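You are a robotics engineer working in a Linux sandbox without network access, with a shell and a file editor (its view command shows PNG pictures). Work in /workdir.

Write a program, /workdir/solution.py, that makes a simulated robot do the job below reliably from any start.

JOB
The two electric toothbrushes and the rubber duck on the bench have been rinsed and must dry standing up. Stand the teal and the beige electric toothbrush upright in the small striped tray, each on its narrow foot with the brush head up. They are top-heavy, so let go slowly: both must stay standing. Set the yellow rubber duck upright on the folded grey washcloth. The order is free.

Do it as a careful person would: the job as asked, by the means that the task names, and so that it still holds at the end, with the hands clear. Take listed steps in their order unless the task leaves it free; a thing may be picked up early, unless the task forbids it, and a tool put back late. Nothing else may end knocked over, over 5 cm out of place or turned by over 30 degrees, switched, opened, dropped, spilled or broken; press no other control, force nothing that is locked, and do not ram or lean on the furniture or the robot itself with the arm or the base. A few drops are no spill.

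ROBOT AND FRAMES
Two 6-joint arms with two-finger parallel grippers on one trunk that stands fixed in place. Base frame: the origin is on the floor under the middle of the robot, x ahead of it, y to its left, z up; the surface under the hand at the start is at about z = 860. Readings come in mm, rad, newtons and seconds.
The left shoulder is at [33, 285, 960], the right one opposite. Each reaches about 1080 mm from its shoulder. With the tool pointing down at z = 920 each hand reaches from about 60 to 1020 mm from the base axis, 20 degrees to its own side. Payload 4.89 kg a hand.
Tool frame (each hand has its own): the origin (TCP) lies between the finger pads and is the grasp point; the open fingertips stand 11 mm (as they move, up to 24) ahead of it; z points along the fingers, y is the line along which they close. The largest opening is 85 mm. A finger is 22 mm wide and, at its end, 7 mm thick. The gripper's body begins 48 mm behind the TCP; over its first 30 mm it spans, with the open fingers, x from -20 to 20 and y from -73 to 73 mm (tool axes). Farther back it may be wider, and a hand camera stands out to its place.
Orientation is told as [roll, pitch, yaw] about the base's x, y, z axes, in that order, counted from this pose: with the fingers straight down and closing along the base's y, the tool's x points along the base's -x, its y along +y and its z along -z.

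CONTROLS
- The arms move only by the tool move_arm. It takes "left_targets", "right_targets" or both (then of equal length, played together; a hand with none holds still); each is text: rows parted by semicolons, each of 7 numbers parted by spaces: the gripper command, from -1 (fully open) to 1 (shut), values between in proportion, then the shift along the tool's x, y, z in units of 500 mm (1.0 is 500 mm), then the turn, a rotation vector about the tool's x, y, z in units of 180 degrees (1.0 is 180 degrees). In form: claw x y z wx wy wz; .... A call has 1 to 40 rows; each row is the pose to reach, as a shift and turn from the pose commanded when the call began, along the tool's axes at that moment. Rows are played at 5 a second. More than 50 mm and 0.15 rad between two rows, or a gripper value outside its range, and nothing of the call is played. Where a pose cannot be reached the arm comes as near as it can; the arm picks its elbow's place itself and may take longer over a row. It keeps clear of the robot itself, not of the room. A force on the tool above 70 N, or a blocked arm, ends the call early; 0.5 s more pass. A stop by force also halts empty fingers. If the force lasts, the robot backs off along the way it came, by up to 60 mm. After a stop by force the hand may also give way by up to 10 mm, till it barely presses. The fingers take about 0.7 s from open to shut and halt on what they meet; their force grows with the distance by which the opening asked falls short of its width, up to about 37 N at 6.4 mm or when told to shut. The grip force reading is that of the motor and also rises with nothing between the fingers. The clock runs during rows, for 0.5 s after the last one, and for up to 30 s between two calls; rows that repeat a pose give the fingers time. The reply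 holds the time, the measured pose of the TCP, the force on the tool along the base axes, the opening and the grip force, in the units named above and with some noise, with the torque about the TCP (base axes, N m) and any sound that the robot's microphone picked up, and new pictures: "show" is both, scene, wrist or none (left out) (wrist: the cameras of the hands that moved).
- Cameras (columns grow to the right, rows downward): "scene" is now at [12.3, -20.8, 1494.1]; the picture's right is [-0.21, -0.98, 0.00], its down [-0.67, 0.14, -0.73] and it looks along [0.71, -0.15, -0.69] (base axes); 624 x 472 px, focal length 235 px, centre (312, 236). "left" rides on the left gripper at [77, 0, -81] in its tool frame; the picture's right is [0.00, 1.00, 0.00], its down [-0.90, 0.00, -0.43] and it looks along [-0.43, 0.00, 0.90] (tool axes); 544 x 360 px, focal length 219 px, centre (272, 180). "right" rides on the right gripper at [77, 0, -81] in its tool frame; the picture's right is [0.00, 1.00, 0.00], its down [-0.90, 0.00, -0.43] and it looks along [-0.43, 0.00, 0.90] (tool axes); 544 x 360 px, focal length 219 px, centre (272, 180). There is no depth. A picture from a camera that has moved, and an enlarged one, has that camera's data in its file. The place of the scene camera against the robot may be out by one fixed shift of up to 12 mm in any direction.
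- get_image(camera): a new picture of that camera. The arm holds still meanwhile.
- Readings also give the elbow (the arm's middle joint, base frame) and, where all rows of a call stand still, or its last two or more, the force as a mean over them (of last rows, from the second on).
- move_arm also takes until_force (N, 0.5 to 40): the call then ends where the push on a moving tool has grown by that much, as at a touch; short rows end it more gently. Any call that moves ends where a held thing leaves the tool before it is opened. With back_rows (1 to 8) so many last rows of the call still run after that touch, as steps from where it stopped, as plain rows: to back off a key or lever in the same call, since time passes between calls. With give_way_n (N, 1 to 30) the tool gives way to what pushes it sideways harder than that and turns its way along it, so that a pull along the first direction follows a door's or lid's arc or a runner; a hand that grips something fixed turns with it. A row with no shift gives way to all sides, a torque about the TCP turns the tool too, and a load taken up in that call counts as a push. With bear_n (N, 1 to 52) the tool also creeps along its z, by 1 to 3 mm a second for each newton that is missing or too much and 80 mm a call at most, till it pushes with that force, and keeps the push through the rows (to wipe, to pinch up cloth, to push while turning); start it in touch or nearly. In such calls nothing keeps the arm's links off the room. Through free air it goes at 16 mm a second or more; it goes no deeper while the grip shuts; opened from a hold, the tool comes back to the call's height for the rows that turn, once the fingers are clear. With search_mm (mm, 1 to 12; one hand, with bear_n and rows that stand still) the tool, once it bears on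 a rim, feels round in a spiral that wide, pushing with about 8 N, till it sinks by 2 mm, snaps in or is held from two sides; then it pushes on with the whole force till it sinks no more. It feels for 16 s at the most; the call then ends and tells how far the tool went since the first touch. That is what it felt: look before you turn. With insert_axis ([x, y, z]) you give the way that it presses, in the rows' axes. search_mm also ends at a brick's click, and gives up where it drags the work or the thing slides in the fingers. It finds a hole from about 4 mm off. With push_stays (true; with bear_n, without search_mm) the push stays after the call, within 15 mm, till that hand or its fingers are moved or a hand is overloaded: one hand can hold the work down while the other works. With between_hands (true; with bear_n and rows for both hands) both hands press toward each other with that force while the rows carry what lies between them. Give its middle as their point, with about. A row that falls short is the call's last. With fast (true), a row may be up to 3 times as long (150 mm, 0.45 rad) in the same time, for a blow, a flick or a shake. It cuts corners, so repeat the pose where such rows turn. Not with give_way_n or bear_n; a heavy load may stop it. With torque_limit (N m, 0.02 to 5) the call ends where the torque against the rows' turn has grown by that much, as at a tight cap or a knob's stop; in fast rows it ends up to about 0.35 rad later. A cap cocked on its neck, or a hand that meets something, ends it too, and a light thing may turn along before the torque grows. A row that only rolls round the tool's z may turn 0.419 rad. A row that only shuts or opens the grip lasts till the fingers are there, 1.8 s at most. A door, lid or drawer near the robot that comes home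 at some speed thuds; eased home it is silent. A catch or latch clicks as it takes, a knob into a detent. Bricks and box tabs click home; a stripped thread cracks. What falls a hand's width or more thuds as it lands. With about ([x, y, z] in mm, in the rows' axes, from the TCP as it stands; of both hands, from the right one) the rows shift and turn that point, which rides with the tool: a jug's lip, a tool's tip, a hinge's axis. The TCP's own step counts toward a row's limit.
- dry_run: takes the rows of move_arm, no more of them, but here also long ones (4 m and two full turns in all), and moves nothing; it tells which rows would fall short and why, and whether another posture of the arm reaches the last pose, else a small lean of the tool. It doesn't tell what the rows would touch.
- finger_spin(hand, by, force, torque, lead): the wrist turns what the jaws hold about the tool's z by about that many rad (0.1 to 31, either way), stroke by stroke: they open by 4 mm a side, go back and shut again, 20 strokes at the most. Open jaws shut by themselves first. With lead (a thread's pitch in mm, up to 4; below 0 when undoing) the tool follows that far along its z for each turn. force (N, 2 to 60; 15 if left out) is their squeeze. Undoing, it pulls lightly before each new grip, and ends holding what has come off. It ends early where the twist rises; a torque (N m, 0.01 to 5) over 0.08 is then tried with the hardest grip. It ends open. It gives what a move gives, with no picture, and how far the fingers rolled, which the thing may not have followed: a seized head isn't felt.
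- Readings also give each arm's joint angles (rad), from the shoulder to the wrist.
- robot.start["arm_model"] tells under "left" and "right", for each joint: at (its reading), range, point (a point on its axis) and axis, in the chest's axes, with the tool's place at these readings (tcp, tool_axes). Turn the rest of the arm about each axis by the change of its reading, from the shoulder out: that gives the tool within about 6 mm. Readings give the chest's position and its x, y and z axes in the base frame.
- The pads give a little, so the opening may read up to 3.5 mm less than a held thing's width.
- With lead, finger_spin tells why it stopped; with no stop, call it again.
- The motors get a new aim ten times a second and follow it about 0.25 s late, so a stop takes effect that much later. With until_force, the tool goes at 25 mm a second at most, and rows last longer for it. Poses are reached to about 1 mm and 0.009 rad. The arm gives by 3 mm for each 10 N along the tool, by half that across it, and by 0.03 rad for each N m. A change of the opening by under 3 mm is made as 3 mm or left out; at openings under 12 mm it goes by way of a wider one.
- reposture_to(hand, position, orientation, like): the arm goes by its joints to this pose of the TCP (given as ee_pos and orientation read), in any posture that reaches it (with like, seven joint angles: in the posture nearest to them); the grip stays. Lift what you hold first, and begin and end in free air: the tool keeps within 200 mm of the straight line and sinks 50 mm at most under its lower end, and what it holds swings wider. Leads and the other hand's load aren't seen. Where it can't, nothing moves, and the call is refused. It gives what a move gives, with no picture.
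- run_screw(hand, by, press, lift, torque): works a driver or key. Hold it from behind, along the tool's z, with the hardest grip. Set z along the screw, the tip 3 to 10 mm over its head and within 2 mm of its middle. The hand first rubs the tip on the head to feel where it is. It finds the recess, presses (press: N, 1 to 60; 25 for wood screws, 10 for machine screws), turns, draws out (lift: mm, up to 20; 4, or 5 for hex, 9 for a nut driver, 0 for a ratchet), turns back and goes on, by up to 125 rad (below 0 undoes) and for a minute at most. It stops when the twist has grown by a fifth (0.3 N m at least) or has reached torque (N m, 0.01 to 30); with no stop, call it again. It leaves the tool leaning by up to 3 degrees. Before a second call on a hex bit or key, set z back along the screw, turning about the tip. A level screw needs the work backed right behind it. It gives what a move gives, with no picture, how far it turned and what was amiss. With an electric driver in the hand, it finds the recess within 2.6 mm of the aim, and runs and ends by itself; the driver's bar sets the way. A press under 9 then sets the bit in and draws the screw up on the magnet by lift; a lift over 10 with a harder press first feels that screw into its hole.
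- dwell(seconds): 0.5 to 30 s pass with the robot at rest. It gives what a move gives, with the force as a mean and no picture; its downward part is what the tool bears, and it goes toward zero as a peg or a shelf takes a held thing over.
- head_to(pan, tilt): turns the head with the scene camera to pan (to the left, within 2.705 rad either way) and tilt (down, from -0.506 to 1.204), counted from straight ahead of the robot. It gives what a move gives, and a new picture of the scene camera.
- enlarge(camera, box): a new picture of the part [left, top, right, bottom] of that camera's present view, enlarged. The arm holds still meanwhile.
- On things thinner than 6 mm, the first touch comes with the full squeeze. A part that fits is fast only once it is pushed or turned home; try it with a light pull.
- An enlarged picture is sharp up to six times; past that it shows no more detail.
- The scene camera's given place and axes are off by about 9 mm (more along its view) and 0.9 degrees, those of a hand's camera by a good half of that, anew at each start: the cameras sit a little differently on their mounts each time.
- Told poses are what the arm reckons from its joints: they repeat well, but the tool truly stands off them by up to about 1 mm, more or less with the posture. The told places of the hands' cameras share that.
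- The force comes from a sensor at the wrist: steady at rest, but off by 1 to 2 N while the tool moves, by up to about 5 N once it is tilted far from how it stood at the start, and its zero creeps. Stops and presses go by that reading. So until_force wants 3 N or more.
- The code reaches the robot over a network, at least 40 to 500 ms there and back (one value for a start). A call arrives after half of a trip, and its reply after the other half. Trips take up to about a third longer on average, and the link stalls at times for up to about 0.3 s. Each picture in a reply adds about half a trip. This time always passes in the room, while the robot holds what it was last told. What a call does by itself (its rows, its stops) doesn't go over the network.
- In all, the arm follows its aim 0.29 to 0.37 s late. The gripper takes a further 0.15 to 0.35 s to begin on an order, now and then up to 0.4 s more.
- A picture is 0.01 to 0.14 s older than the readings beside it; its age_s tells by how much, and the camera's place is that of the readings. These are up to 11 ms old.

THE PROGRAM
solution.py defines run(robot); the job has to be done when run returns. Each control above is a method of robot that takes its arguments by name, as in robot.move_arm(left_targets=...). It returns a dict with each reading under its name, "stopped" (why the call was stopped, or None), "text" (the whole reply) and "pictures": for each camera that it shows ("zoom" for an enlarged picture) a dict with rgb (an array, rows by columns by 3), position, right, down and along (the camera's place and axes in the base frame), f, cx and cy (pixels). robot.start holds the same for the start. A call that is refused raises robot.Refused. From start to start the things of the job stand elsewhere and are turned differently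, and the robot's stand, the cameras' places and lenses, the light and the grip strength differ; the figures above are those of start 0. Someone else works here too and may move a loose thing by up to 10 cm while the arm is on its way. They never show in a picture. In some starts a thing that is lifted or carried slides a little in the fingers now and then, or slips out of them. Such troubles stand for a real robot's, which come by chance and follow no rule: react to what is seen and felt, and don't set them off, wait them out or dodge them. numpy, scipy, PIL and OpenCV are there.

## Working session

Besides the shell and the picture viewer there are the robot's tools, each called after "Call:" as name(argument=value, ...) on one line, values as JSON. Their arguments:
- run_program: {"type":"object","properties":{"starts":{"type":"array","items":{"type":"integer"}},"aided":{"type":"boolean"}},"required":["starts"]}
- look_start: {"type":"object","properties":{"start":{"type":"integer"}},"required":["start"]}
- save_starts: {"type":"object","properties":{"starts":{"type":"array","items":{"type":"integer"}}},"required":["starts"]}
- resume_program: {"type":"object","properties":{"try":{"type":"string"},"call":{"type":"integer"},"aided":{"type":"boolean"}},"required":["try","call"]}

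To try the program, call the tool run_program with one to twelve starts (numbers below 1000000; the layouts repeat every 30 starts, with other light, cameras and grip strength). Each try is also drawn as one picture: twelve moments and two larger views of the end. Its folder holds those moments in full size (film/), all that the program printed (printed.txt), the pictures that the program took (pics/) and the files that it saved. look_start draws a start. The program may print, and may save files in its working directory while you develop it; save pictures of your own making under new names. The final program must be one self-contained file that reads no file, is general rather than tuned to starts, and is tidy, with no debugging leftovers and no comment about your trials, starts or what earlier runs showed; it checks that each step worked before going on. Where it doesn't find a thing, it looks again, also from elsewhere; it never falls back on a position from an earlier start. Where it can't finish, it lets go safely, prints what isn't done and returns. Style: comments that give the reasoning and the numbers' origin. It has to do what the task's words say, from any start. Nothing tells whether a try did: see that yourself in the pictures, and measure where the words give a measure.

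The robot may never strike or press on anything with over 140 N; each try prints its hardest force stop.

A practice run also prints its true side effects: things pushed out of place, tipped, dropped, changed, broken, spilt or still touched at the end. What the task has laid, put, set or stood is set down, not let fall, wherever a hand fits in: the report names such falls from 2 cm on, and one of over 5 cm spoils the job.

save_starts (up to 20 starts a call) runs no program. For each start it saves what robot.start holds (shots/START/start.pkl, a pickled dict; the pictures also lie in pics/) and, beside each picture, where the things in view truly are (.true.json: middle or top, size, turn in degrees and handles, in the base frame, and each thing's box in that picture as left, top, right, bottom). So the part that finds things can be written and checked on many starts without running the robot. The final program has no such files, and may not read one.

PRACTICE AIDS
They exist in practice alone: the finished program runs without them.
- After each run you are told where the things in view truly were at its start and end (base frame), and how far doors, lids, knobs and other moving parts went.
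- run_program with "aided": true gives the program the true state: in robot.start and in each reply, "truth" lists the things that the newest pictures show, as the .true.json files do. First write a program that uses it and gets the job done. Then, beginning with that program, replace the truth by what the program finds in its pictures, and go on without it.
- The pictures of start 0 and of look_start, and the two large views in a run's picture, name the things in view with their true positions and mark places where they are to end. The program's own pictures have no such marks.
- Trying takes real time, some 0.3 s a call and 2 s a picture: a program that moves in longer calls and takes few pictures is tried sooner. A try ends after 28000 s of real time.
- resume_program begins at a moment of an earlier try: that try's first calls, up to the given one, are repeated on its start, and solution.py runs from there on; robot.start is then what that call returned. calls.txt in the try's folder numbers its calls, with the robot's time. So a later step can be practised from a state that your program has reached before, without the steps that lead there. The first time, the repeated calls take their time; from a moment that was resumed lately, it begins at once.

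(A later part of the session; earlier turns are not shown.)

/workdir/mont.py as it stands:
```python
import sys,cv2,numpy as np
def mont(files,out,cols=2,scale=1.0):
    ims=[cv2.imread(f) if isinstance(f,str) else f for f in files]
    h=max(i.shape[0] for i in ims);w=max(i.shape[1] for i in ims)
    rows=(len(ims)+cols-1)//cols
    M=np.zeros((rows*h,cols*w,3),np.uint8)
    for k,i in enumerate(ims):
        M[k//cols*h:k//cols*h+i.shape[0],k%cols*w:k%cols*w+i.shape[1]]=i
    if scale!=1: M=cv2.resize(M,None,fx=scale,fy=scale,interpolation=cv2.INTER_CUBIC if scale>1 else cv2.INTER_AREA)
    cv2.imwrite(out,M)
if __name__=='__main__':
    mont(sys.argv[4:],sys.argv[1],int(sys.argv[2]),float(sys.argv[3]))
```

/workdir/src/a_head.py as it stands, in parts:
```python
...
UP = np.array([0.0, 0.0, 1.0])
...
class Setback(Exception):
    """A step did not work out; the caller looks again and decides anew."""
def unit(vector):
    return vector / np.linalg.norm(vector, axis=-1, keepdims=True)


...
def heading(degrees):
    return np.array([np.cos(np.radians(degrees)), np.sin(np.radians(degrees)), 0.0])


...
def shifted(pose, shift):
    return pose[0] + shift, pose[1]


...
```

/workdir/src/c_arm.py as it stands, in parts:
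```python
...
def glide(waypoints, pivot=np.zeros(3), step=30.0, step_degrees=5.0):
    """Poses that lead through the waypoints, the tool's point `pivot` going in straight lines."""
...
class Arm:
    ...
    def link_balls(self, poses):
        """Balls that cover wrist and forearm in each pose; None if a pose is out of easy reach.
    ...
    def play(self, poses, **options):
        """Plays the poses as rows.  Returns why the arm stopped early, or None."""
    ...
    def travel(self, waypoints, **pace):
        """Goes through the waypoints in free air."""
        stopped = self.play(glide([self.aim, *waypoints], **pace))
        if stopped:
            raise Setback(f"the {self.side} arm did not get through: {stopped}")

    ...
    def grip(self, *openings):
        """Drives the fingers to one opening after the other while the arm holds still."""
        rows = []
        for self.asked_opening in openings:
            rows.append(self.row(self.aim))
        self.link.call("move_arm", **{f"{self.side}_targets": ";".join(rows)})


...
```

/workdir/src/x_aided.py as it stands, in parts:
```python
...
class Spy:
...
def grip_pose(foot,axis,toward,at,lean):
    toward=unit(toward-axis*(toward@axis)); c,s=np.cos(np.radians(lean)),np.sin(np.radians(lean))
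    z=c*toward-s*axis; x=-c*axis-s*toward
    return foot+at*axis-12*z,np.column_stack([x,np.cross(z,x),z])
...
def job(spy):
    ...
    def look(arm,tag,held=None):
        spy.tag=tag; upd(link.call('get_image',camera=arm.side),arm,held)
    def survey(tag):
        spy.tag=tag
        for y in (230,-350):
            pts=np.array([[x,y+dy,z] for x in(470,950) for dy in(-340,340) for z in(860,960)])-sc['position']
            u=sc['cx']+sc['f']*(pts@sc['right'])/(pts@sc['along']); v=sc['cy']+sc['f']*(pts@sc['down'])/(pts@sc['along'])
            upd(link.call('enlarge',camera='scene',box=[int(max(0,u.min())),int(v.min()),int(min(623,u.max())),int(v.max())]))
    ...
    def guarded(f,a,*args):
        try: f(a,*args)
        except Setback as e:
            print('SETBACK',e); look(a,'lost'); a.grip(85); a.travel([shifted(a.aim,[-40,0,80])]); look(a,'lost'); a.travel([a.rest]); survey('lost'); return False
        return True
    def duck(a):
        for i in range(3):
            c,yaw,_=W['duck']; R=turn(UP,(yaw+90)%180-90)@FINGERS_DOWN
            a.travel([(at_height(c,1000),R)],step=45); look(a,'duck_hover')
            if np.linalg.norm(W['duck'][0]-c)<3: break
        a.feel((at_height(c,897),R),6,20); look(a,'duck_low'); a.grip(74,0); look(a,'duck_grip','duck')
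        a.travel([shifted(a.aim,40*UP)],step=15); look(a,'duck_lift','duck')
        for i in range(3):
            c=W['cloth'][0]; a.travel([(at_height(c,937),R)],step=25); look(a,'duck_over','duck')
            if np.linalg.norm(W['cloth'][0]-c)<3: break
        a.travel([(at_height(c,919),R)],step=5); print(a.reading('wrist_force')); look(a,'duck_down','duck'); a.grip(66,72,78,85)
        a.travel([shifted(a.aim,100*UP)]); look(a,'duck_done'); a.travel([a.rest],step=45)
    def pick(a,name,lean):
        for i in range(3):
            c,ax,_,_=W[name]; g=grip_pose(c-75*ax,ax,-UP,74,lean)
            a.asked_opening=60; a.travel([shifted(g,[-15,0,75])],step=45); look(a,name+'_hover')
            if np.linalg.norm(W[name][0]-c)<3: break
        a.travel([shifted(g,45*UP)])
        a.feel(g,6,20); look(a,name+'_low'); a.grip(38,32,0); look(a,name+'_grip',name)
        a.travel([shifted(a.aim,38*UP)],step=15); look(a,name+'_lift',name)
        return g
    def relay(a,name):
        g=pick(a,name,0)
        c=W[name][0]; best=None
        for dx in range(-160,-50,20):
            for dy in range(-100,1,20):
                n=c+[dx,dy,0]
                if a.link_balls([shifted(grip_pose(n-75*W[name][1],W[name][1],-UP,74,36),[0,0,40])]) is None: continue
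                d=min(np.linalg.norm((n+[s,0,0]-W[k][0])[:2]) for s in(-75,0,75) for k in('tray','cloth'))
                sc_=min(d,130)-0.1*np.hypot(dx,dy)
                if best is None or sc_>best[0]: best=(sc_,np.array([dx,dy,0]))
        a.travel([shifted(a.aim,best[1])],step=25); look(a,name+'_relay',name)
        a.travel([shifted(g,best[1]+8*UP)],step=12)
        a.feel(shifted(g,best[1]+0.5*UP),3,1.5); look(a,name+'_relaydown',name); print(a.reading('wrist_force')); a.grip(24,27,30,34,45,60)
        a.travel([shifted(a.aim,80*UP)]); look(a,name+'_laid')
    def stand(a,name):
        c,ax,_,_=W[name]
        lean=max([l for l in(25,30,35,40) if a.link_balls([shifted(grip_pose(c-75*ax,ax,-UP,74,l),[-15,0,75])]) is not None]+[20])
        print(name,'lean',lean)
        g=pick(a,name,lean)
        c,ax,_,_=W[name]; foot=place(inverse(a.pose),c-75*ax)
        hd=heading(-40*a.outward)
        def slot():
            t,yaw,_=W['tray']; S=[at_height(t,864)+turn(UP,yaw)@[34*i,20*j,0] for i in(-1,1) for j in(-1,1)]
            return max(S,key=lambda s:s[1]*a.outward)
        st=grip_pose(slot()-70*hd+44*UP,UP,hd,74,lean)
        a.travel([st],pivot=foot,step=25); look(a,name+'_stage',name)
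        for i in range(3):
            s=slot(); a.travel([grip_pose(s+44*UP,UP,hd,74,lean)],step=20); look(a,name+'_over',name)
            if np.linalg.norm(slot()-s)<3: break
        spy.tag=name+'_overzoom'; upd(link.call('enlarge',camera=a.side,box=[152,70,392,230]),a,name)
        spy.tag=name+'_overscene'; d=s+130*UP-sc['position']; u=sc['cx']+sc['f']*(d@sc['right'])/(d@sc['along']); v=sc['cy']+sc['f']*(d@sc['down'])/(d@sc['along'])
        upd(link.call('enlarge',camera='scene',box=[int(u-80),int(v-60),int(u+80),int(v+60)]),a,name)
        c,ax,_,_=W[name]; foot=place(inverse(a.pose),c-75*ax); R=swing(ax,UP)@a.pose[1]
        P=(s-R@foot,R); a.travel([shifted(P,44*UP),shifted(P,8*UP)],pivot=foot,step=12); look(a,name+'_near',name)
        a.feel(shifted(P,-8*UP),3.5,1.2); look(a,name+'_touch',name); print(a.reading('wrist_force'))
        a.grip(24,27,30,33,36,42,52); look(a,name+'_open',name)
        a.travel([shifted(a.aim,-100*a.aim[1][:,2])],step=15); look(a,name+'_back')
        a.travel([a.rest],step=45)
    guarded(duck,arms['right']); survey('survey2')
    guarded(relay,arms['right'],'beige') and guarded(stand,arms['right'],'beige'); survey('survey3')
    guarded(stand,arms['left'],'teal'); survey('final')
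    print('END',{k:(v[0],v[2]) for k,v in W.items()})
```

```bash
cd /workdir; head -12 runs/006_start6/printed.txt | cut -c1-200; sed -n 70,80p runs/006_start6/calls.txt; ls runs/006_start6
```

```text
   MOVED duck_hover 7 11.2 duck (array([ 646., -232.,  898.]), 82.0, 0) (array([ 659., -329.,  898.]), 80.0, 0)
   held duck_grip 13 [-0.6 -0.2 -1.1] -1 0 67.7
   # 14 STOP stopped in row 3 (right hand): the held thing left the tool; the commanded pose is now the measured one
SETBACK the right arm did not get through: stopped in row 3 (right hand): the held thing left the tool; the commanded pose is now the measured one
   MOVED lost 15 21.8 duck (array([ 659., -329.,  898.]), 79.0, 0) (array([ 659., -360.,  904.]), 74.0, 34)
   MOVED lost 18 25.1 duck (array([ 659., -360.,  904.]), 74.0, 34) (array([ 642., -343.,  898.]), 80.0, 0)
   held beige_grip 30 [-0.7 -0.3 11.1] lean -0.8 side 0.1 True 26.8
   held beige_lift 32 [-1.  -0.1 11.6] lean -0.7 side 0.1 True 26.8
   held beige_relay 34 [-1.  -0.1 11.1] lean -0.9 side 0.1 True 26.8
   held beige_relaydown 37 [-0.9 -0.1 11.6] lean -0.9 side 0.1 True 26.8
[-0.5 -0.1 -1.4]
beige lean 40
70 93.0 s move_arm
71 93.2 s get_image
72 95.6 s move_arm
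73 95.9 s get_image
74 97.2 s move_arm
75 97.4 s get_image
76 99.3 s move_arm
77 99.4 s get_image
78 101.4 s move_arm
79 102.8 s move_arm
80 102.9 s get_image
calls.txt
film
film.png
log.pkl
pics
printed.txt
solution.py
```

View /workdir/runs/006_start6/film.png

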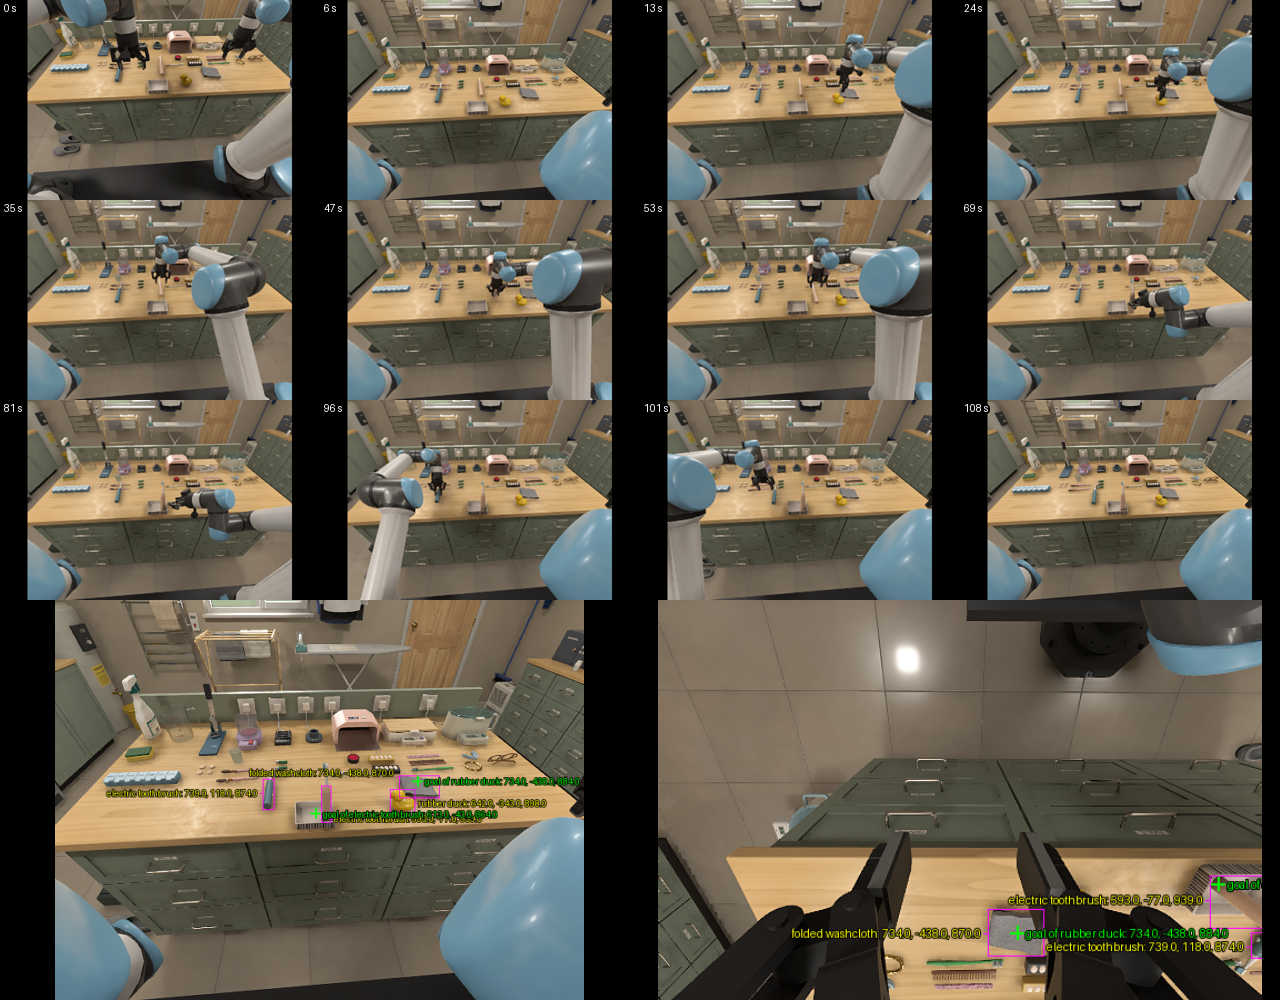

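```bash
cd /workdir && python3 - <<'E'
s=open('src/x_aided.py').read()
s=s.replace("LOG=[]\n","LOG=[]\nimport builtins\ndef print(*a):\n    with open('log.txt','a') as f: builtins.print(*a,file=f)\n")
s=s.replace("a.travel([shifted(a.aim,[-40,0,80])])","a.play(glide([a.aim,shifted(a.aim,[0,0,75])]))")
s=s.replace("look(a,'duck_low'); a.grip(74,0)","look(a,'duck_low')\n        if np.linalg.norm(W['duck'][0]-c)>5: raise Setback('moved')\n        a.grip(74,0)")
s=s.replace("look(a,name+'_low'); a.grip(38,32,0)","look(a,name+'_low')\n        if np.linalg.norm(W[name][0]-c)>5: raise Setback('moved')\n        a.grip(38,32,0)")
i=s.index("    guarded(duck,arms"); j=s.index("    print('END'")
s=s[:i]+'''    for i in range(4):
        if W['duck'][2]>30 or guarded(duck,arms['right']): break
    for name,side in(('beige','right'),('teal','left')):
        a=arms[side]
        for i in range(5):
            c,ax,_,_=W[name]
            if ax[0]<0.5: print('AWKWARD',W[name]); break
            if a.link_balls([shifted(grip_pose(c-75*ax,ax,-UP,74,30),[-15,0,75])]) is None:
                if not guarded(relay,a,name): continue
            if guarded(stand,a,name): break
    survey('final')
'''+s[j:]
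s=s.replace("; look(a,'duck_grip','duck')","").replace("; look(a,name+'_relaydown',name)","").replace("; look(a,name+'_near',name)","").replace("; look(a,name+'_open',name)","").replace("; look(a,name+'_laid')","").replace("; look(a,name+'_grip',name)","")
open('src/x_aided.py','w').write(s)
E
cat src/a_head.py src/c_arm.py src/x_aided.py > solution.py; python3 -m py_compile solution.py
```

```text
(no output)
```

Call:
run_program(starts=[6,3,9,10,16,21,25,8], aided=true)

```text
start 6: the program ran to its end; ended at 143 s after 96 calls; force stops 0; side effects: none; picture: runs/007_start6/film.png
truly, at the start (base frame, mm): electric toothbrush middle [804.0, -80.0, 877.0], turned 90.0 degrees; trinket tray top [613.0, -43.0, 864.0], turned -90.0 degrees; electric toothbrush middle [761.0, 235.0, 877.0], turned 90.0 degrees; rubber duck middle [646.0, -232.0, 898.0], turned 82.0 degrees; folded washcloth middle [733.0, -437.0, 870.0], turned 82.0 degrees; striped tray middle [613.0, -43.0, 875.0], turned -90.0 degrees; press-on nail stand middle [855.0, -350.0, 872.0], turned 90.0 degrees; toothbrush middle [855.0, -550.0, 868.0], turned 92.0 degrees; comb middle [910.0, -550.0, 862.0], turned 92.0 degrees; press-on nail stand middle [935.0, -350.0, 872.0], turned 90.0 degrees; gel brush middle [855.0, -188.0, 865.0], turned 96.0 degrees; emery board middle [960.0, -550.0, 862.0], turned 92.0 degrees
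truly, at the end (base frame, mm): electric toothbrush middle [593.0, -78.0, 939.0], turned 175.0 degrees; trinket tray top [613.0, -43.0, 864.0], turned -90.0 degrees; electric toothbrush middle [633.0, -9.0, 939.0], turned 47.0 degrees; rubber duck middle [732.0, -441.0, 919.0], turned 82.0 degrees; folded washcloth middle [733.0, -437.0, 870.0], turned 82.0 degrees
truly, parts that move: nails drawer slides from 0 (shut) to 285 (open) mm: 0 at the start, 0 to 0 on the way, 0 at the end; dental drawer slides from 0 (shut) to 285 (open) mm: 0 at the start, 0 to 0 on the way, 0 at the end; uv start key slides from 0 (shut) to 2 (open) mm: -0 at the start, -0 to -0 on the way, -0 at the end; nail lamp key slides from 0 (shut) to 2 (open) mm: -0 at the start, -0 to -0 on the way, -0 at the end; toothbrush power key slides from 0 (shut) to 2 (open) mm: -0 at the start, -0 to 0.2 on the way, -0 at the end

start 3: the program ran to its end; ended at 106 s after 64 calls; force stops 0; side effects: none; picture: runs/007_start3/film.png
truly, at the start (base frame, mm): electric toothbrush middle [704.0, -30.0, 877.0], turned 90.0 degrees; trinket tray top [554.0, 97.0, 864.0], turned 24.0 degrees; electric toothbrush middle [661.0, 285.0, 877.0], turned 90.0 degrees; rubber duck middle [641.0, -181.0, 898.0], turned 84.0 degrees; folded washcloth middle [567.0, -310.0, 870.0], turned -99.0 degrees; press-on nail stand middle [755.0, -300.0, 872.0], turned 90.0 degrees; gel brush middle [755.0, -138.0, 865.0], turned 96.0 degrees; striped tray middle [554.0, 97.0, 875.0], turned 24.0 degrees; makeup brush middle [745.0, 291.0, 866.0], turned 88.0 degrees; press-on nail stand middle [835.0, -300.0, 872.0], turned 90.0 degrees; toothbrush head middle [772.0, 285.0, 880.0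], turned 90.0 degrees; toothbrush middle [755.0, -500.0, 868.0], turned 92.0 degrees; gel polish pot middle [845.0, -180.0, 869.0], turned 90.0 degrees; rechargeable battery middle [755.0, 130.0, 867.0], turned 110.0 degrees; makeup brush middle [795.0, 291.0, 866.0], turned 93.0 degrees; rechargeable battery middle [800.0, 130.0, 867.0], turned 100.0 degrees
truly, at the end (base frame, mm): electric toothbrush middle [531.0, 66.0, 939.0], turned 129.0 degrees; trinket tray top [554.0, 97.0, 864.0], turned 24.0 degrees; electric toothbrush middle [578.0, 129.0, 939.0], turned 50.0 degrees; rubber duck middle [567.0, -310.0, 919.0], turned 84.0 degrees; folded washcloth middle [567.0, -310.0, 870.0], turned -99.0 degrees
truly, parts that move: nails drawer slides from 0 (shut) to 285 (open) mm: 0 at the start, 0 to 0 on the way, 0 at the end; toothbrush power key slides from 0 (shut) to 2 (open) mm: 0.2 at the start, -0 to 0.2 on the way, -0 at the end; dental drawer slides from 0 (shut) to 285 (open) mm: 0 at the start, 0 to 0 on the way, 0 at the end; sunday lid turns from 0 (shut) to 120 (open) degrees: -0 at the start, -0 to -0 on the way, -0 at the end

start 9: the program ran to its end; ended at 160 s after 86 calls; force stops 0; side effects: none; picture: runs/007_start9/film.png
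truly, at the start (base frame, mm): electric toothbrush middle [804.0, 20.0, 877.0], turned 90.0 degrees; trinket tray top [673.0, 197.0, 864.0], turned 15.0 degrees; electric toothbrush middle [761.0, 335.0, 877.0], turned 90.0 degrees; rubber duck middle [778.0, -105.0, 898.0], turned 0.0 degrees; folded washcloth middle [710.0, -317.0, 870.0], turned 33.0 degrees; striped tray middle [673.0, 197.0, 875.0], turned 15.0 degrees; makeup brush middle [845.0, 341.0, 866.0], turned 88.0 degrees; toothbrush head middle [872.0, 335.0, 880.0], turned 90.0 degrees; gel brush middle [855.0, -88.0, 865.0], turned 96.0 degrees; press-on nail stand middle [855.0, -250.0, 872.0], turned 90.0 degrees; rechargeable battery middle [855.0, 180.0, 867.0], turned 110.0 degrees; makeup brush middle [895.0, 341.0, 866.0], turned 93.0 degrees; fizzy tablet middle [895.0, 470.0, 863.0], turned 90.0 degrees; rechargeable battery middle [900.0, 180.0, 867.0], turned 100.0 degrees
truly, at the end (base frame, mm): electric toothbrush middle [645.0, 170.0, 939.0], turned 126.0 degrees; trinket tray top [673.0, 197.0, 864.0], turned 15.0 degrees; electric toothbrush middle [762.0, 294.0, 875.0], turned -86.0 degrees; rubber duck middle [709.0, -317.0, 919.0], turned -2.0 degrees; folded washcloth middle [710.0, -317.0, 870.0], turned 33.0 degrees
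truly, parts that move: nail lamp key slides from 0 (shut) to 2 (open) mm: -0 at the start, -0 to -0 on the way, -0 at the end; nails drawer slides from 0 (shut) to 285 (open) mm: 0 at the start, 0 to 0 on the way, 0 at the end; toothbrush power key slides from 0 (shut) to 2 (open) mm: 0.2 at the start, -0 to 0.2 on the way, -0 at the end; dental drawer slides from 0 (shut) to 285 (open) mm: 0 at the start, 0 to 0 on the way, 0 at the end; uv start key slides from 0 (shut) to 2 (open) mm: -0 at the start, -0 to -0 on the way, -0 at the end

start 10: the program ran to its end; ended at 169 s after 96 calls; force stops 0; side effects: none; picture: runs/007_start10/film.png
truly, at the start (base frame, mm): electric toothbrush middle [754.0, 20.0, 877.0], turned 90.0 degrees; trinket tray top [687.0, 189.0, 864.0], turned 136.0 degrees; electric toothbrush middle [711.0, 335.0, 877.0], turned 90.0 degrees; rubber duck middle [549.0, -60.0, 898.0], turned -88.0 degrees; folded washcloth middle [576.0, -250.0, 870.0], turned 37.0 degrees; striped tray middle [687.0, 189.0, 875.0], turned 136.0 degrees; makeup brush middle [795.0, 341.0, 866.0], turned 88.0 degrees; toothbrush head middle [822.0, 335.0, 880.0], turned 90.0 degrees; makeup brush middle [845.0, 341.0, 866.0], turned 93.0 degrees; press-on nail stand middle [805.0, -250.0, 872.0], turned 90.0 degrees; rechargeable battery middle [805.0, 180.0, 867.0], turned 110.0 degrees; fizzy tablet middle [845.0, 470.0, 863.0], turned 90.0 degrees; rechargeable battery middle [850.0, 180.0, 867.0], turned 100.0 degrees; fizzy tablet middle [845.0, 510.0, 863.0], turned 90.0 degrees; dosing cup middle [925.0, 370.0, 888.0], turned 90.0 degrees; fizzy tablet middle [885.0, 470.0, 863.0], turned 90.0 degrees
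truly, at the end (base frame, mm): electric toothbrush middle [698.0, 151.0, 939.0], turned 134.0 degrees; trinket tray top [687.0, 189.0, 864.0], turned 136.0 degrees; electric toothbrush middle [677.0, 226.0, 939.0], turned 50.0 degrees; rubber duck middle [576.0, -248.0, 919.0], turned -88.0 degrees; folded washcloth middle [576.0, -250.0, 870.0], turned 36.0 degrees
truly, parts that move: nails drawer slides from 0 (shut) to 285 (open) mm: 0 at the start, 0 to 0 on the way, 0 at the end; dental drawer slides from 0 (shut) to 285 (open) mm: 0 at the start, 0 to 0 on the way, 0 at the end; toothbrush power key slides from 0 (shut) to 2 (open) mm: 0.2 at the start, -0 to 0.2 on the way, -0 at the end

start 16: the program ran to its end; ended at 138 s after 79 calls; force stops 0; side effects: none; picture: runs/007_start16/film.png
truly, at the start (base frame, mm): electric toothbrush middle [704.0, -80.0, 877.0], turned 90.0 degrees; trinket tray top [632.0, 68.0, 864.0], turned -91.0 degrees; electric toothbrush middle [661.0, 235.0, 877.0], turned 90.0 degrees; rubber duck middle [545.0, -100.0, 898.0], turned 158.0 degrees; folded washcloth middle [598.0, -567.0, 870.0], turned -70.0 degrees; striped tray middle [632.0, 68.0, 875.0], turned -91.0 degrees; press-on nail stand middle [755.0, -350.0, 872.0], turned 90.0 degrees; rechargeable battery middle [755.0, 81.0, 867.0], turned 110.0 degrees; makeup brush middle [745.0, 242.0, 866.0], turned 88.0 degrees; toothbrush head middle [772.0, 235.0, 880.0], turned 90.0 degrees; toothbrush middle [755.0, -550.0, 868.0], turned 92.0 degrees; gel brush middle [755.0, -187.0, 865.0], turned 96.0 degrees; press-on nail stand middle [835.0, -350.0, 872.0], turned 90.0 degrees; rechargeable battery middle [800.0,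 81.0, 867.0], turned 100.0 degrees; makeup brush middle [795.0, 242.0, 866.0], turned 93.0 degrees; comb middle [810.0, -550.0, 862.0], turned 92.0 degrees
truly, at the end (base frame, mm): electric toothbrush middle [652.0, 34.0, 939.0], turned 130.0 degrees; trinket tray top [632.0, 68.0, 864.0], turned -91.0 degrees; electric toothbrush middle [612.0, 102.0, 939.0], turned 52.0 degrees; rubber duck middle [599.0, -567.0, 919.0], turned 157.0 degrees; folded washcloth middle [598.0, -567.0, 870.0], turned -70.0 degrees
truly, parts that move: nails drawer slides from 0 (shut) to 285 (open) mm: 0 at the start, 0 to 0 on the way, 0 at the end; dental drawer slides from 0 (shut) to 285 (open) mm: 0 at the start, 0 to 0 on the way, 0 at the end; uv start key slides from 0 (shut) to 2 (open) mm: -0 at the start, -0 to -0 on the way, -0 at the end; toothbrush power key slides from 0 (shut) to 2 (open) mm: 0.2 at the start, -0 to 0.2 on the way, -0 at the end

start 21: the program ran to its end; ended at 132 s after 91 calls; force stops 0; side effects: none; picture: runs/007_start21/film.png
truly, at the start (base frame, mm): electric toothbrush middle [804.0, -30.0, 877.0], turned 90.0 degrees; trinket tray top [744.0, 89.0, 864.0], turned -46.0 degrees; electric toothbrush middle [761.0, 285.0, 877.0], turned 90.0 degrees; rubber duck middle [747.0, -144.0, 898.0], turned -10.0 degrees; folded washcloth middle [670.0, -444.0, 870.0], turned 148.0 degrees; striped tray middle [744.0, 89.0, 875.0], turned -46.0 degrees; rechargeable battery middle [855.0, 130.0, 867.0], turned 110.0 degrees; makeup brush middle [845.0, 291.0, 866.0], turned 88.0 degrees; press-on nail stand middle [855.0, -300.0, 872.0], turned 90.0 degrees; toothbrush head middle [872.0, 285.0, 880.0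], turned 90.0 degrees; rechargeable battery middle [900.0, 130.0, 867.0], turned 100.0 degrees; gel brush middle [855.0, -138.0, 865.0], turned 96.0 degrees; makeup brush middle [895.0, 291.0, 866.0], turned 93.0 degrees
truly, at the end (base frame, mm): electric toothbrush middle [754.0, 51.0, 939.0], turned 129.0 degrees; trinket tray top [744.0, 89.0, 864.0], turned -46.0 degrees; electric toothbrush middle [736.0, 127.0, 939.0], turned 50.0 degrees; rubber duck middle [671.0, -443.0, 919.0], turned -14.0 degrees; folded washcloth middle [670.0, -444.0, 870.0], turned 148.0 degrees
truly, parts that move: nails drawer slides from 0 (shut) to 285 (open) mm: 0 at the start, 0 to 0 on the way, 0 at the end; nail lamp key slides from 0 (shut) to 2 (open) mm: -0 at the start, -0 to -0 on the way, -0 at the end; toothbrush power key slides from 0 (shut) to 2 (open) mm: 0.1 at the start, -0 to 0.2 on the way, -0 at the end; dental drawer slides from 0 (shut) to 285 (open) mm: 0 at the start, 0 to 0 on the way, 0 at the end; uv start key slides from 0 (shut) to 2 (open) mm: -0 at the start, -0 to -0 on the way, -0 at the end

start 25: the program ran to its end; ended at 119 s after 80 calls; force stops 0; side effects: none; picture: runs/007_start25/film.png
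truly, at the start (base frame, mm): electric toothbrush middle [804.0, 20.0, 877.0], turned 90.0 degrees; trinket tray top [613.0, 199.0, 864.0], turned 113.0 degrees; electric toothbrush middle [761.0, 335.0, 877.0], turned 90.0 degrees; rubber duck middle [741.0, -109.0, 898.0], turned -149.0 degrees; folded washcloth middle [591.0, -165.0, 870.0], turned 179.0 degrees; striped tray middle [613.0, 199.0, 875.0], turned 113.0 degrees; makeup brush middle [845.0, 341.0, 866.0], turned 88.0 degrees; toothbrush head middle [872.0, 335.0, 880.0], turned 90.0 degrees; makeup brush middle [895.0, 341.0, 866.0], turned 93.0 degrees; fizzy tablet middle [895.0, 470.0, 863.0], turned 90.0 degrees; rechargeable battery middle [855.0, 180.0, 867.0], turned 110.0 degrees; fizzy tablet middle [895.0, 510.0, 863.0], turned 90.0 degrees; sunday lid middle [849.0, 597.0, 888.0], turned to -0.0 degrees (shut 0.0, open 120.0); fizzy tablet middle [935.0, 470.0, 863.0], turned 90.0 degrees; rechargeable battery middle [900.0, 180.0, 867.0], turned 100.0 degrees; saturday lid middle [849.0, 635.0, 888.0], turned to -0.0 degrees (shut 0.0, open 120.0)
truly, at the end (base frame, mm): electric toothbrush middle [608.0, 161.0, 939.0], turned 130.0 degrees; trinket tray top [613.0, 199.0, 864.0], turned 113.0 degrees; electric toothbrush middle [619.0, 239.0, 939.0], turned 43.0 degrees; rubber duck middle [591.0, -165.0, 919.0], turned -149.0 degrees; folded washcloth middle [591.0, -165.0, 870.0], turned 179.0 degrees; toothbrush head middle [619.0, 239.0, 1050.0], turned 43.0 degrees
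truly, parts that move: sunday lid turns from 0 (shut) to 120 (open) degrees: -0 at the start, -0 to -0 on the way, -0 at the end; saturday lid turns from 0 (shut) to 120 (open) degrees: -0 at the start, -0 to -0 on the way, -0 at the end; nails drawer slides from 0 (shut) to 285 (open) mm: 0 at the start, 0 to 0 on the way, 0 at the end; toothbrush power key slides from 0 (shut) to 2 (open) mm: 0.1 at the start, -0 to 0.1 on the way, -0 at the end

start 8: the program ran to its end; ended at 119 s after 80 calls; force stops 0; side effects: none; picture: runs/007_start8/film.png
truly, at the start (base frame, mm): electric toothbrush middle [804.0, 20.0, 877.0], turned 90.0 degrees; trinket tray top [622.0, 182.0, 864.0], turned -159.0 degrees; electric toothbrush middle [761.0, 335.0, 877.0], turned 90.0 degrees; rubber duck middle [632.0, 9.0, 898.0], turned -53.0 degrees; folded washcloth middle [614.0, -138.0, 870.0], turned -37.0 degrees; striped tray middle [622.0, 182.0, 875.0], turned -159.0 degrees; makeup brush middle [845.0, 341.0, 866.0], turned 88.0 degrees; toothbrush head middle [872.0, 335.0, 880.0], turned 90.0 degrees; press-on nail stand middle [855.0, -250.0, 872.0], turned 90.0 degrees; gel brush middle [855.0, -88.0, 865.0], turned 96.0 degrees; rechargeable battery middle [855.0, 180.0, 867.0], turned 110.0 degrees; makeup brush middle [895.0, 341.0, 866.0], turned 93.0 degrees; rechargeable battery middle [900.0, 180.0, 867.0], turned 100.0 degrees; fizzy tablet middle [895.0, 470.0, 863.0], turned 90.0 degrees
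truly, at the end (base frame, mm): electric toothbrush middle [598.0, 151.0, 939.0], turned 131.0 degrees; trinket tray top [622.0, 182.0, 864.0], turned -159.0 degrees; electric toothbrush middle [646.0, 213.0, 939.0], turned 50.0 degrees; rubber duck middle [614.0, -138.0, 919.0], turned -53.0 degrees; folded washcloth middle [614.0, -138.0, 870.0], turned -37.0 degrees
truly, parts that move: nails drawer slides from 0 (shut) to 285 (open) mm: 0 at the start, 0 to 0 on the way, 0 at the end; toothbrush power key slides from 0 (shut) to 2 (open) mm: -0 at the start, -0 to -0 on the way, -0 at the end; sunday lid turns from 0 (shut) to 120 (open) degrees: -0 at the start, -0 to -0 on the way, -0 at the end
```

```bash
cd /workdir; for d in runs/007*; do echo == $d; grep -v "changed by as much\|^\[\|_over\|_stage\|_lift\|_relay \|^SETBACK the" $d/log.txt | sed 's/array//g; s/; the comm.*//' | cut -c1-170; done
```

```text
== runs/007_start10
   held duck_down 16 [ 1.8 -0.   1. ] 0 1 67.6
beige lean 35
   MOVED beige_hover 36 68.4 beige (([674., -40., 915.]), ([1., 0., 0.]), 88, True) (([674., -40., 877.]), ([1., 0., 0.]), 88, True)
   # 45 STOP stopped in row 9 (right hand): the held thing left the tool
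   # 45 heard: thud, click
   MOVED lost 46 81.5 beige (([674., -41., 915.]), ([1., 0., 0.]), 88, True) (([668.,  15., 877.]), ([1. , 0.1, 0. ]), 88, True)
beige lean 30
   held beige_touch 69 [-0.7  0.4 11.3] lean 28.5 side -0.6 True 27.1
teal lean 40
   held teal_touch 90 [-0.8  0.5 11.2] lean 38.0 side 0.5 True 27.1
END {'beige': (([698., 151., 939.]), 0), 'teal': (([677., 226., 939.]), 0), 'duck': (([ 576., -248.,  919.]), 0), 'cloth': (([ 576., -250.,  870.]), 0), 'tray': (([687., 
== runs/007_start16
   # 13 STOP stopped in row 5 (right hand): the held thing left the tool
   MOVED lost 14 25.6 duck (([ 545., -100.,  937.]), 158.0, 0) (([ 548., -120.,  898.]), 157.0, 0)
   held duck_down 31 [-0.5  0.4 -0.3] 180 0 67.5
beige lean 35
   held beige_touch 52 [-2.2  0.1 11.7] lean 34.9 side -0.2 True 27.2
teal lean 40
   held teal_touch 73 [-2.   0.2 13. ] lean 38.2 side 0.1 True 27.2
END {'beige': (([652.,  34., 939.]), 0), 'teal': (([612., 102., 939.]), 0), 'duck': (([ 599., -567.,  919.]), 0), 'cloth': (([ 598., -567.,  870.]), 0), 'tray': (([632., 
== runs/007_start21
   MOVED duck_low 9 15.4 duck (([ 747., -144.,  898.]), -10.0, 0) (([ 748., -235.,  898.]), -14.0, 0)
SETBACK moved
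   held duck_down 27 [-0.8  0.3 -0.2] 0 1 67.5
beige lean 35
   MOVED beige_hover 47 69.4 beige (([684., -50., 914.]), ([ 1., -0.,  0.]), 88, True) (([684., -49., 877.]), ([ 1., -0.,  0.]), 88, True)
   held beige_touch 64 [-2.2  0.5 11.6] lean 34.7 side -0.2 True 27.2
teal lean 35
   held teal_touch 85 [-0.9  0.2 11.7] lean 35.2 side 0.1 True 27.2
END {'beige': (([754.,  51., 939.]), 0), 'teal': (([736., 127., 939.]), 0), 'duck': (([ 671., -443.,  919.]), 0), 'cloth': (([ 670., -444.,  870.]), 0), 'tray': (([744., 
== runs/007_start25
   held duck_down 16 [ 0.2 -0.3 -0.1] -180 1 67.6
beige lean 35
   MOVED beige_hover 36 57.5 beige (([664., -20., 915.]), ([1., 0., 0.]), 88, True) (([664., -20., 877.]), ([1., 0., 0.]), 88, True)
   held beige_touch 53 [-1.4  0.1 11.7] lean 35.0 side 0.2 True 27.1
teal lean 40
   held teal_touch 74 [-1.4  0.9 12.4] lean 39.1 side -0.1 True 27.1
END {'beige': (([608., 161., 939.]), 0), 'teal': (([619., 239., 939.]), 0), 'duck': (([ 591., -165.,  919.]), 0), 'cloth': (([ 591., -165.,  870.]), 0), 'tray': (([613., 
== runs/007_start3
   held duck_down 16 [-0.4 -0.1 -0.2] 0 0 67.5
beige lean 30
   held beige_touch 37 [-1.8  0.7 11.1] lean 29.8 side -0.3 True 27.3
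teal lean 40
   held teal_touch 58 [-0.4 -0.1 11.2] lean 39.8 side 0.3 True 27.3
END {'beige': (([531.,  66., 939.]), 0), 'teal': (([578., 129., 939.]), 0), 'duck': (([ 567., -310.,  919.]), 0), 'cloth': (([ 567., -310.,  870.]), 0), 'tray': (([554., 
== runs/007_start6
   held duck_down 16 [5.5 0.5 1.9] 0 0 67.7
   # 29 STOP stopped in row 6 (right hand): the held thing left the tool
   MOVED lost 30 47.5 beige (([805., -80., 915.]), ([1., 0., 0.]), 88, True) (([ 770., -129.,  879.]), ([1. , 0.1, 0.1]), 87, True)
beige lean 40
   MOVED beige_hover 52 80.7 beige (([ 710., -189.,  917.]), ([1. , 0.2, 0.1]), 87, True) (([ 710., -189.,  876.]), ([1. , 0.2, 0. ]), 89, True)
   held beige_touch 69 [-1.3  0.1 11.7] lean 40.1 side -0.2 True 26.5
teal lean 35
   held teal_touch 90 [ 0.6 -0.3 11.9] lean 34.0 side 0.3 True 27.2
END {'beige': (([593., -78., 939.]), 0), 'teal': (([633.,  -9., 939.]), 0), 'duck': (([ 732., -441.,  919.]), 0), 'cloth': (([ 733., -437.,  870.]), 0), 'tray': (([613., 
== runs/007_start8
   held duck_down 16 [-0.2  0.3 -1. ] 0 0 67.6
beige lean 35
   MOVED beige_hover 36 56.9 beige (([644.,  20., 914.]), ([1., 0., 0.]), 88, True) (([645.,  20., 877.]), ([1., 0., 0.]), 88, True)
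   held beige_touch 53 [-0.6 -0.9 11.8] lean 34.7 side 0.5 True 27.3
teal lean 40
   held teal_touch 74 [-0.3 -0.2 10.9] lean 40.2 side -0.1 True 27.3
END {'beige': (([598., 151., 939.]), 0), 'teal': (([646., 213., 939.]), 0), 'duck': (([ 614., -138.,  919.]), 0), 'cloth': (([ 614., -138.,  870.]), 0), 'tray': (([622., 
== runs/007_start9
   # 11 STOP stopped in row 3 (right hand): the held thing left the tool
   MOVED lost 12 25.1 duck (([ 778., -105.,  898.]), 0.0, 0) (([ 767., -104.,  898.]), -2.0, 0)
   held duck_down 29 [0.7 0.2 0.3] 0 0 67.6
beige lean 35
   MOVED beige_hover 49 95.1 beige (([684., -60., 914.]), ([1., 0., 0.]), 88, True) (([684., -60., 877.]), ([1., 0., 0.]), 88, True)
   held beige_touch 66 [-0.2 -0.  11. ] lean 34.6 side -0.1 True 27.1
teal lean 40
   # 77 STOP stopped in row 3 (left hand): the held thing left the tool
   MOVED lost 78 148.2 teal (([761., 335., 877.]), ([1., 0., 0.]), 88, True) (([762., 296., 875.]), ([1. , 0.1, 0. ]), 90, True)
AWKWARD (([762., 294., 875.]), ([-1. , -0.1,  0. ]), 90, False)
END {'beige': (([645., 170., 939.]), 0), 'teal': (([762., 294., 875.]), 90), 'duck': (([ 709., -317.,  919.]), 0), 'cloth': (([ 710., -317.,  870.]), 0), 'tray': (([673.,
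```

```bash
cd /workdir
cat > data.py <<'E'
import pickle,glob,os,re,json,cv2,numpy as np
exec(open('src/a_head.py').read())
def parse(truth,prev):
    out={}
    hs=[np.array(t['centre']) for t in truth if t['name']=='toothbrush head']
    bs=[t for t in truth if t['name']=='electric toothbrush']
    for i,t in enumerate(bs):
        c=np.array(t['centre'])
        if len(bs)==2: name=('beige','teal')[i]
        elif 'teal' in prev and 'beige' in prev: name=min(('beige','teal'),key=lambda k:np.linalg.norm(prev[k][0]-c))
        else: name='teal' if c[1]>130 else 'beige'
        h=[h for h in hs if abs(np.linalg.norm(h-c)-111.5)<3]
        if h: ax=unit(h[0]-c)
        elif t['tilt']<5: ax=UP
        elif name in prev and np.linalg.norm(prev[name][0]-c)<6: ax=prev[name][1]
        else: ax=heading(t['yaw']-90)*np.sin(np.radians(t['tilt']))+UP*np.cos(np.radians(t['tilt']))
        out[name]=(c,ax,t['tilt'],bool(h))
    for t in truth:
        k={'rubber duck':'duck','folded washcloth':'cloth','striped tray':'tray'}.get(t['name'])
        if k: out[k]=(np.array(t['centre']),t['yaw'],t['tilt'])
    return out
def load(pattern,tag='.'):
    for d in sorted(glob.glob(pattern)):
        if not os.path.exists(d+'/log.pkl'): continue
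        L=pickle.load(open(d+'/log.pkl','rb'))
        fs=[f for f in sorted(glob.glob(d+'/pics/*.png')) if not os.path.basename(f).startswith('000')]
        assert len(fs)==len(L),(d,len(fs),len(L))
        W={}
        for e,f in zip(L,fs):
            e['T']=parse(e['truth'] or [],W); W.update(e['T']); e['W']=dict(W); e['file']=f; e['run']=d
            if re.search(tag,e['tag']):
                e['cam']['rgb']=cv2.imread(f)[:,:,::-1].copy(); yield e
E
python3 - <<'E'
from data import *
from mont import mont
E=list(load('runs/007*','^survey'))
mont([e['file'] for e in E[:12]],'v/a.png',4,0.8)
print(E[0]['cam']['rgb'].shape,E[0]['cam']['f'],E[1]['cam']['f'])
E=list(load('runs/007*','overzoom'))
mont([e['file'] for e in E[:12]],'v/b.png',4,0.8)
print(E[0]['cam']['f'])
E
```

```text
(472, 624, 3) 615.0 661.2
491.9
```

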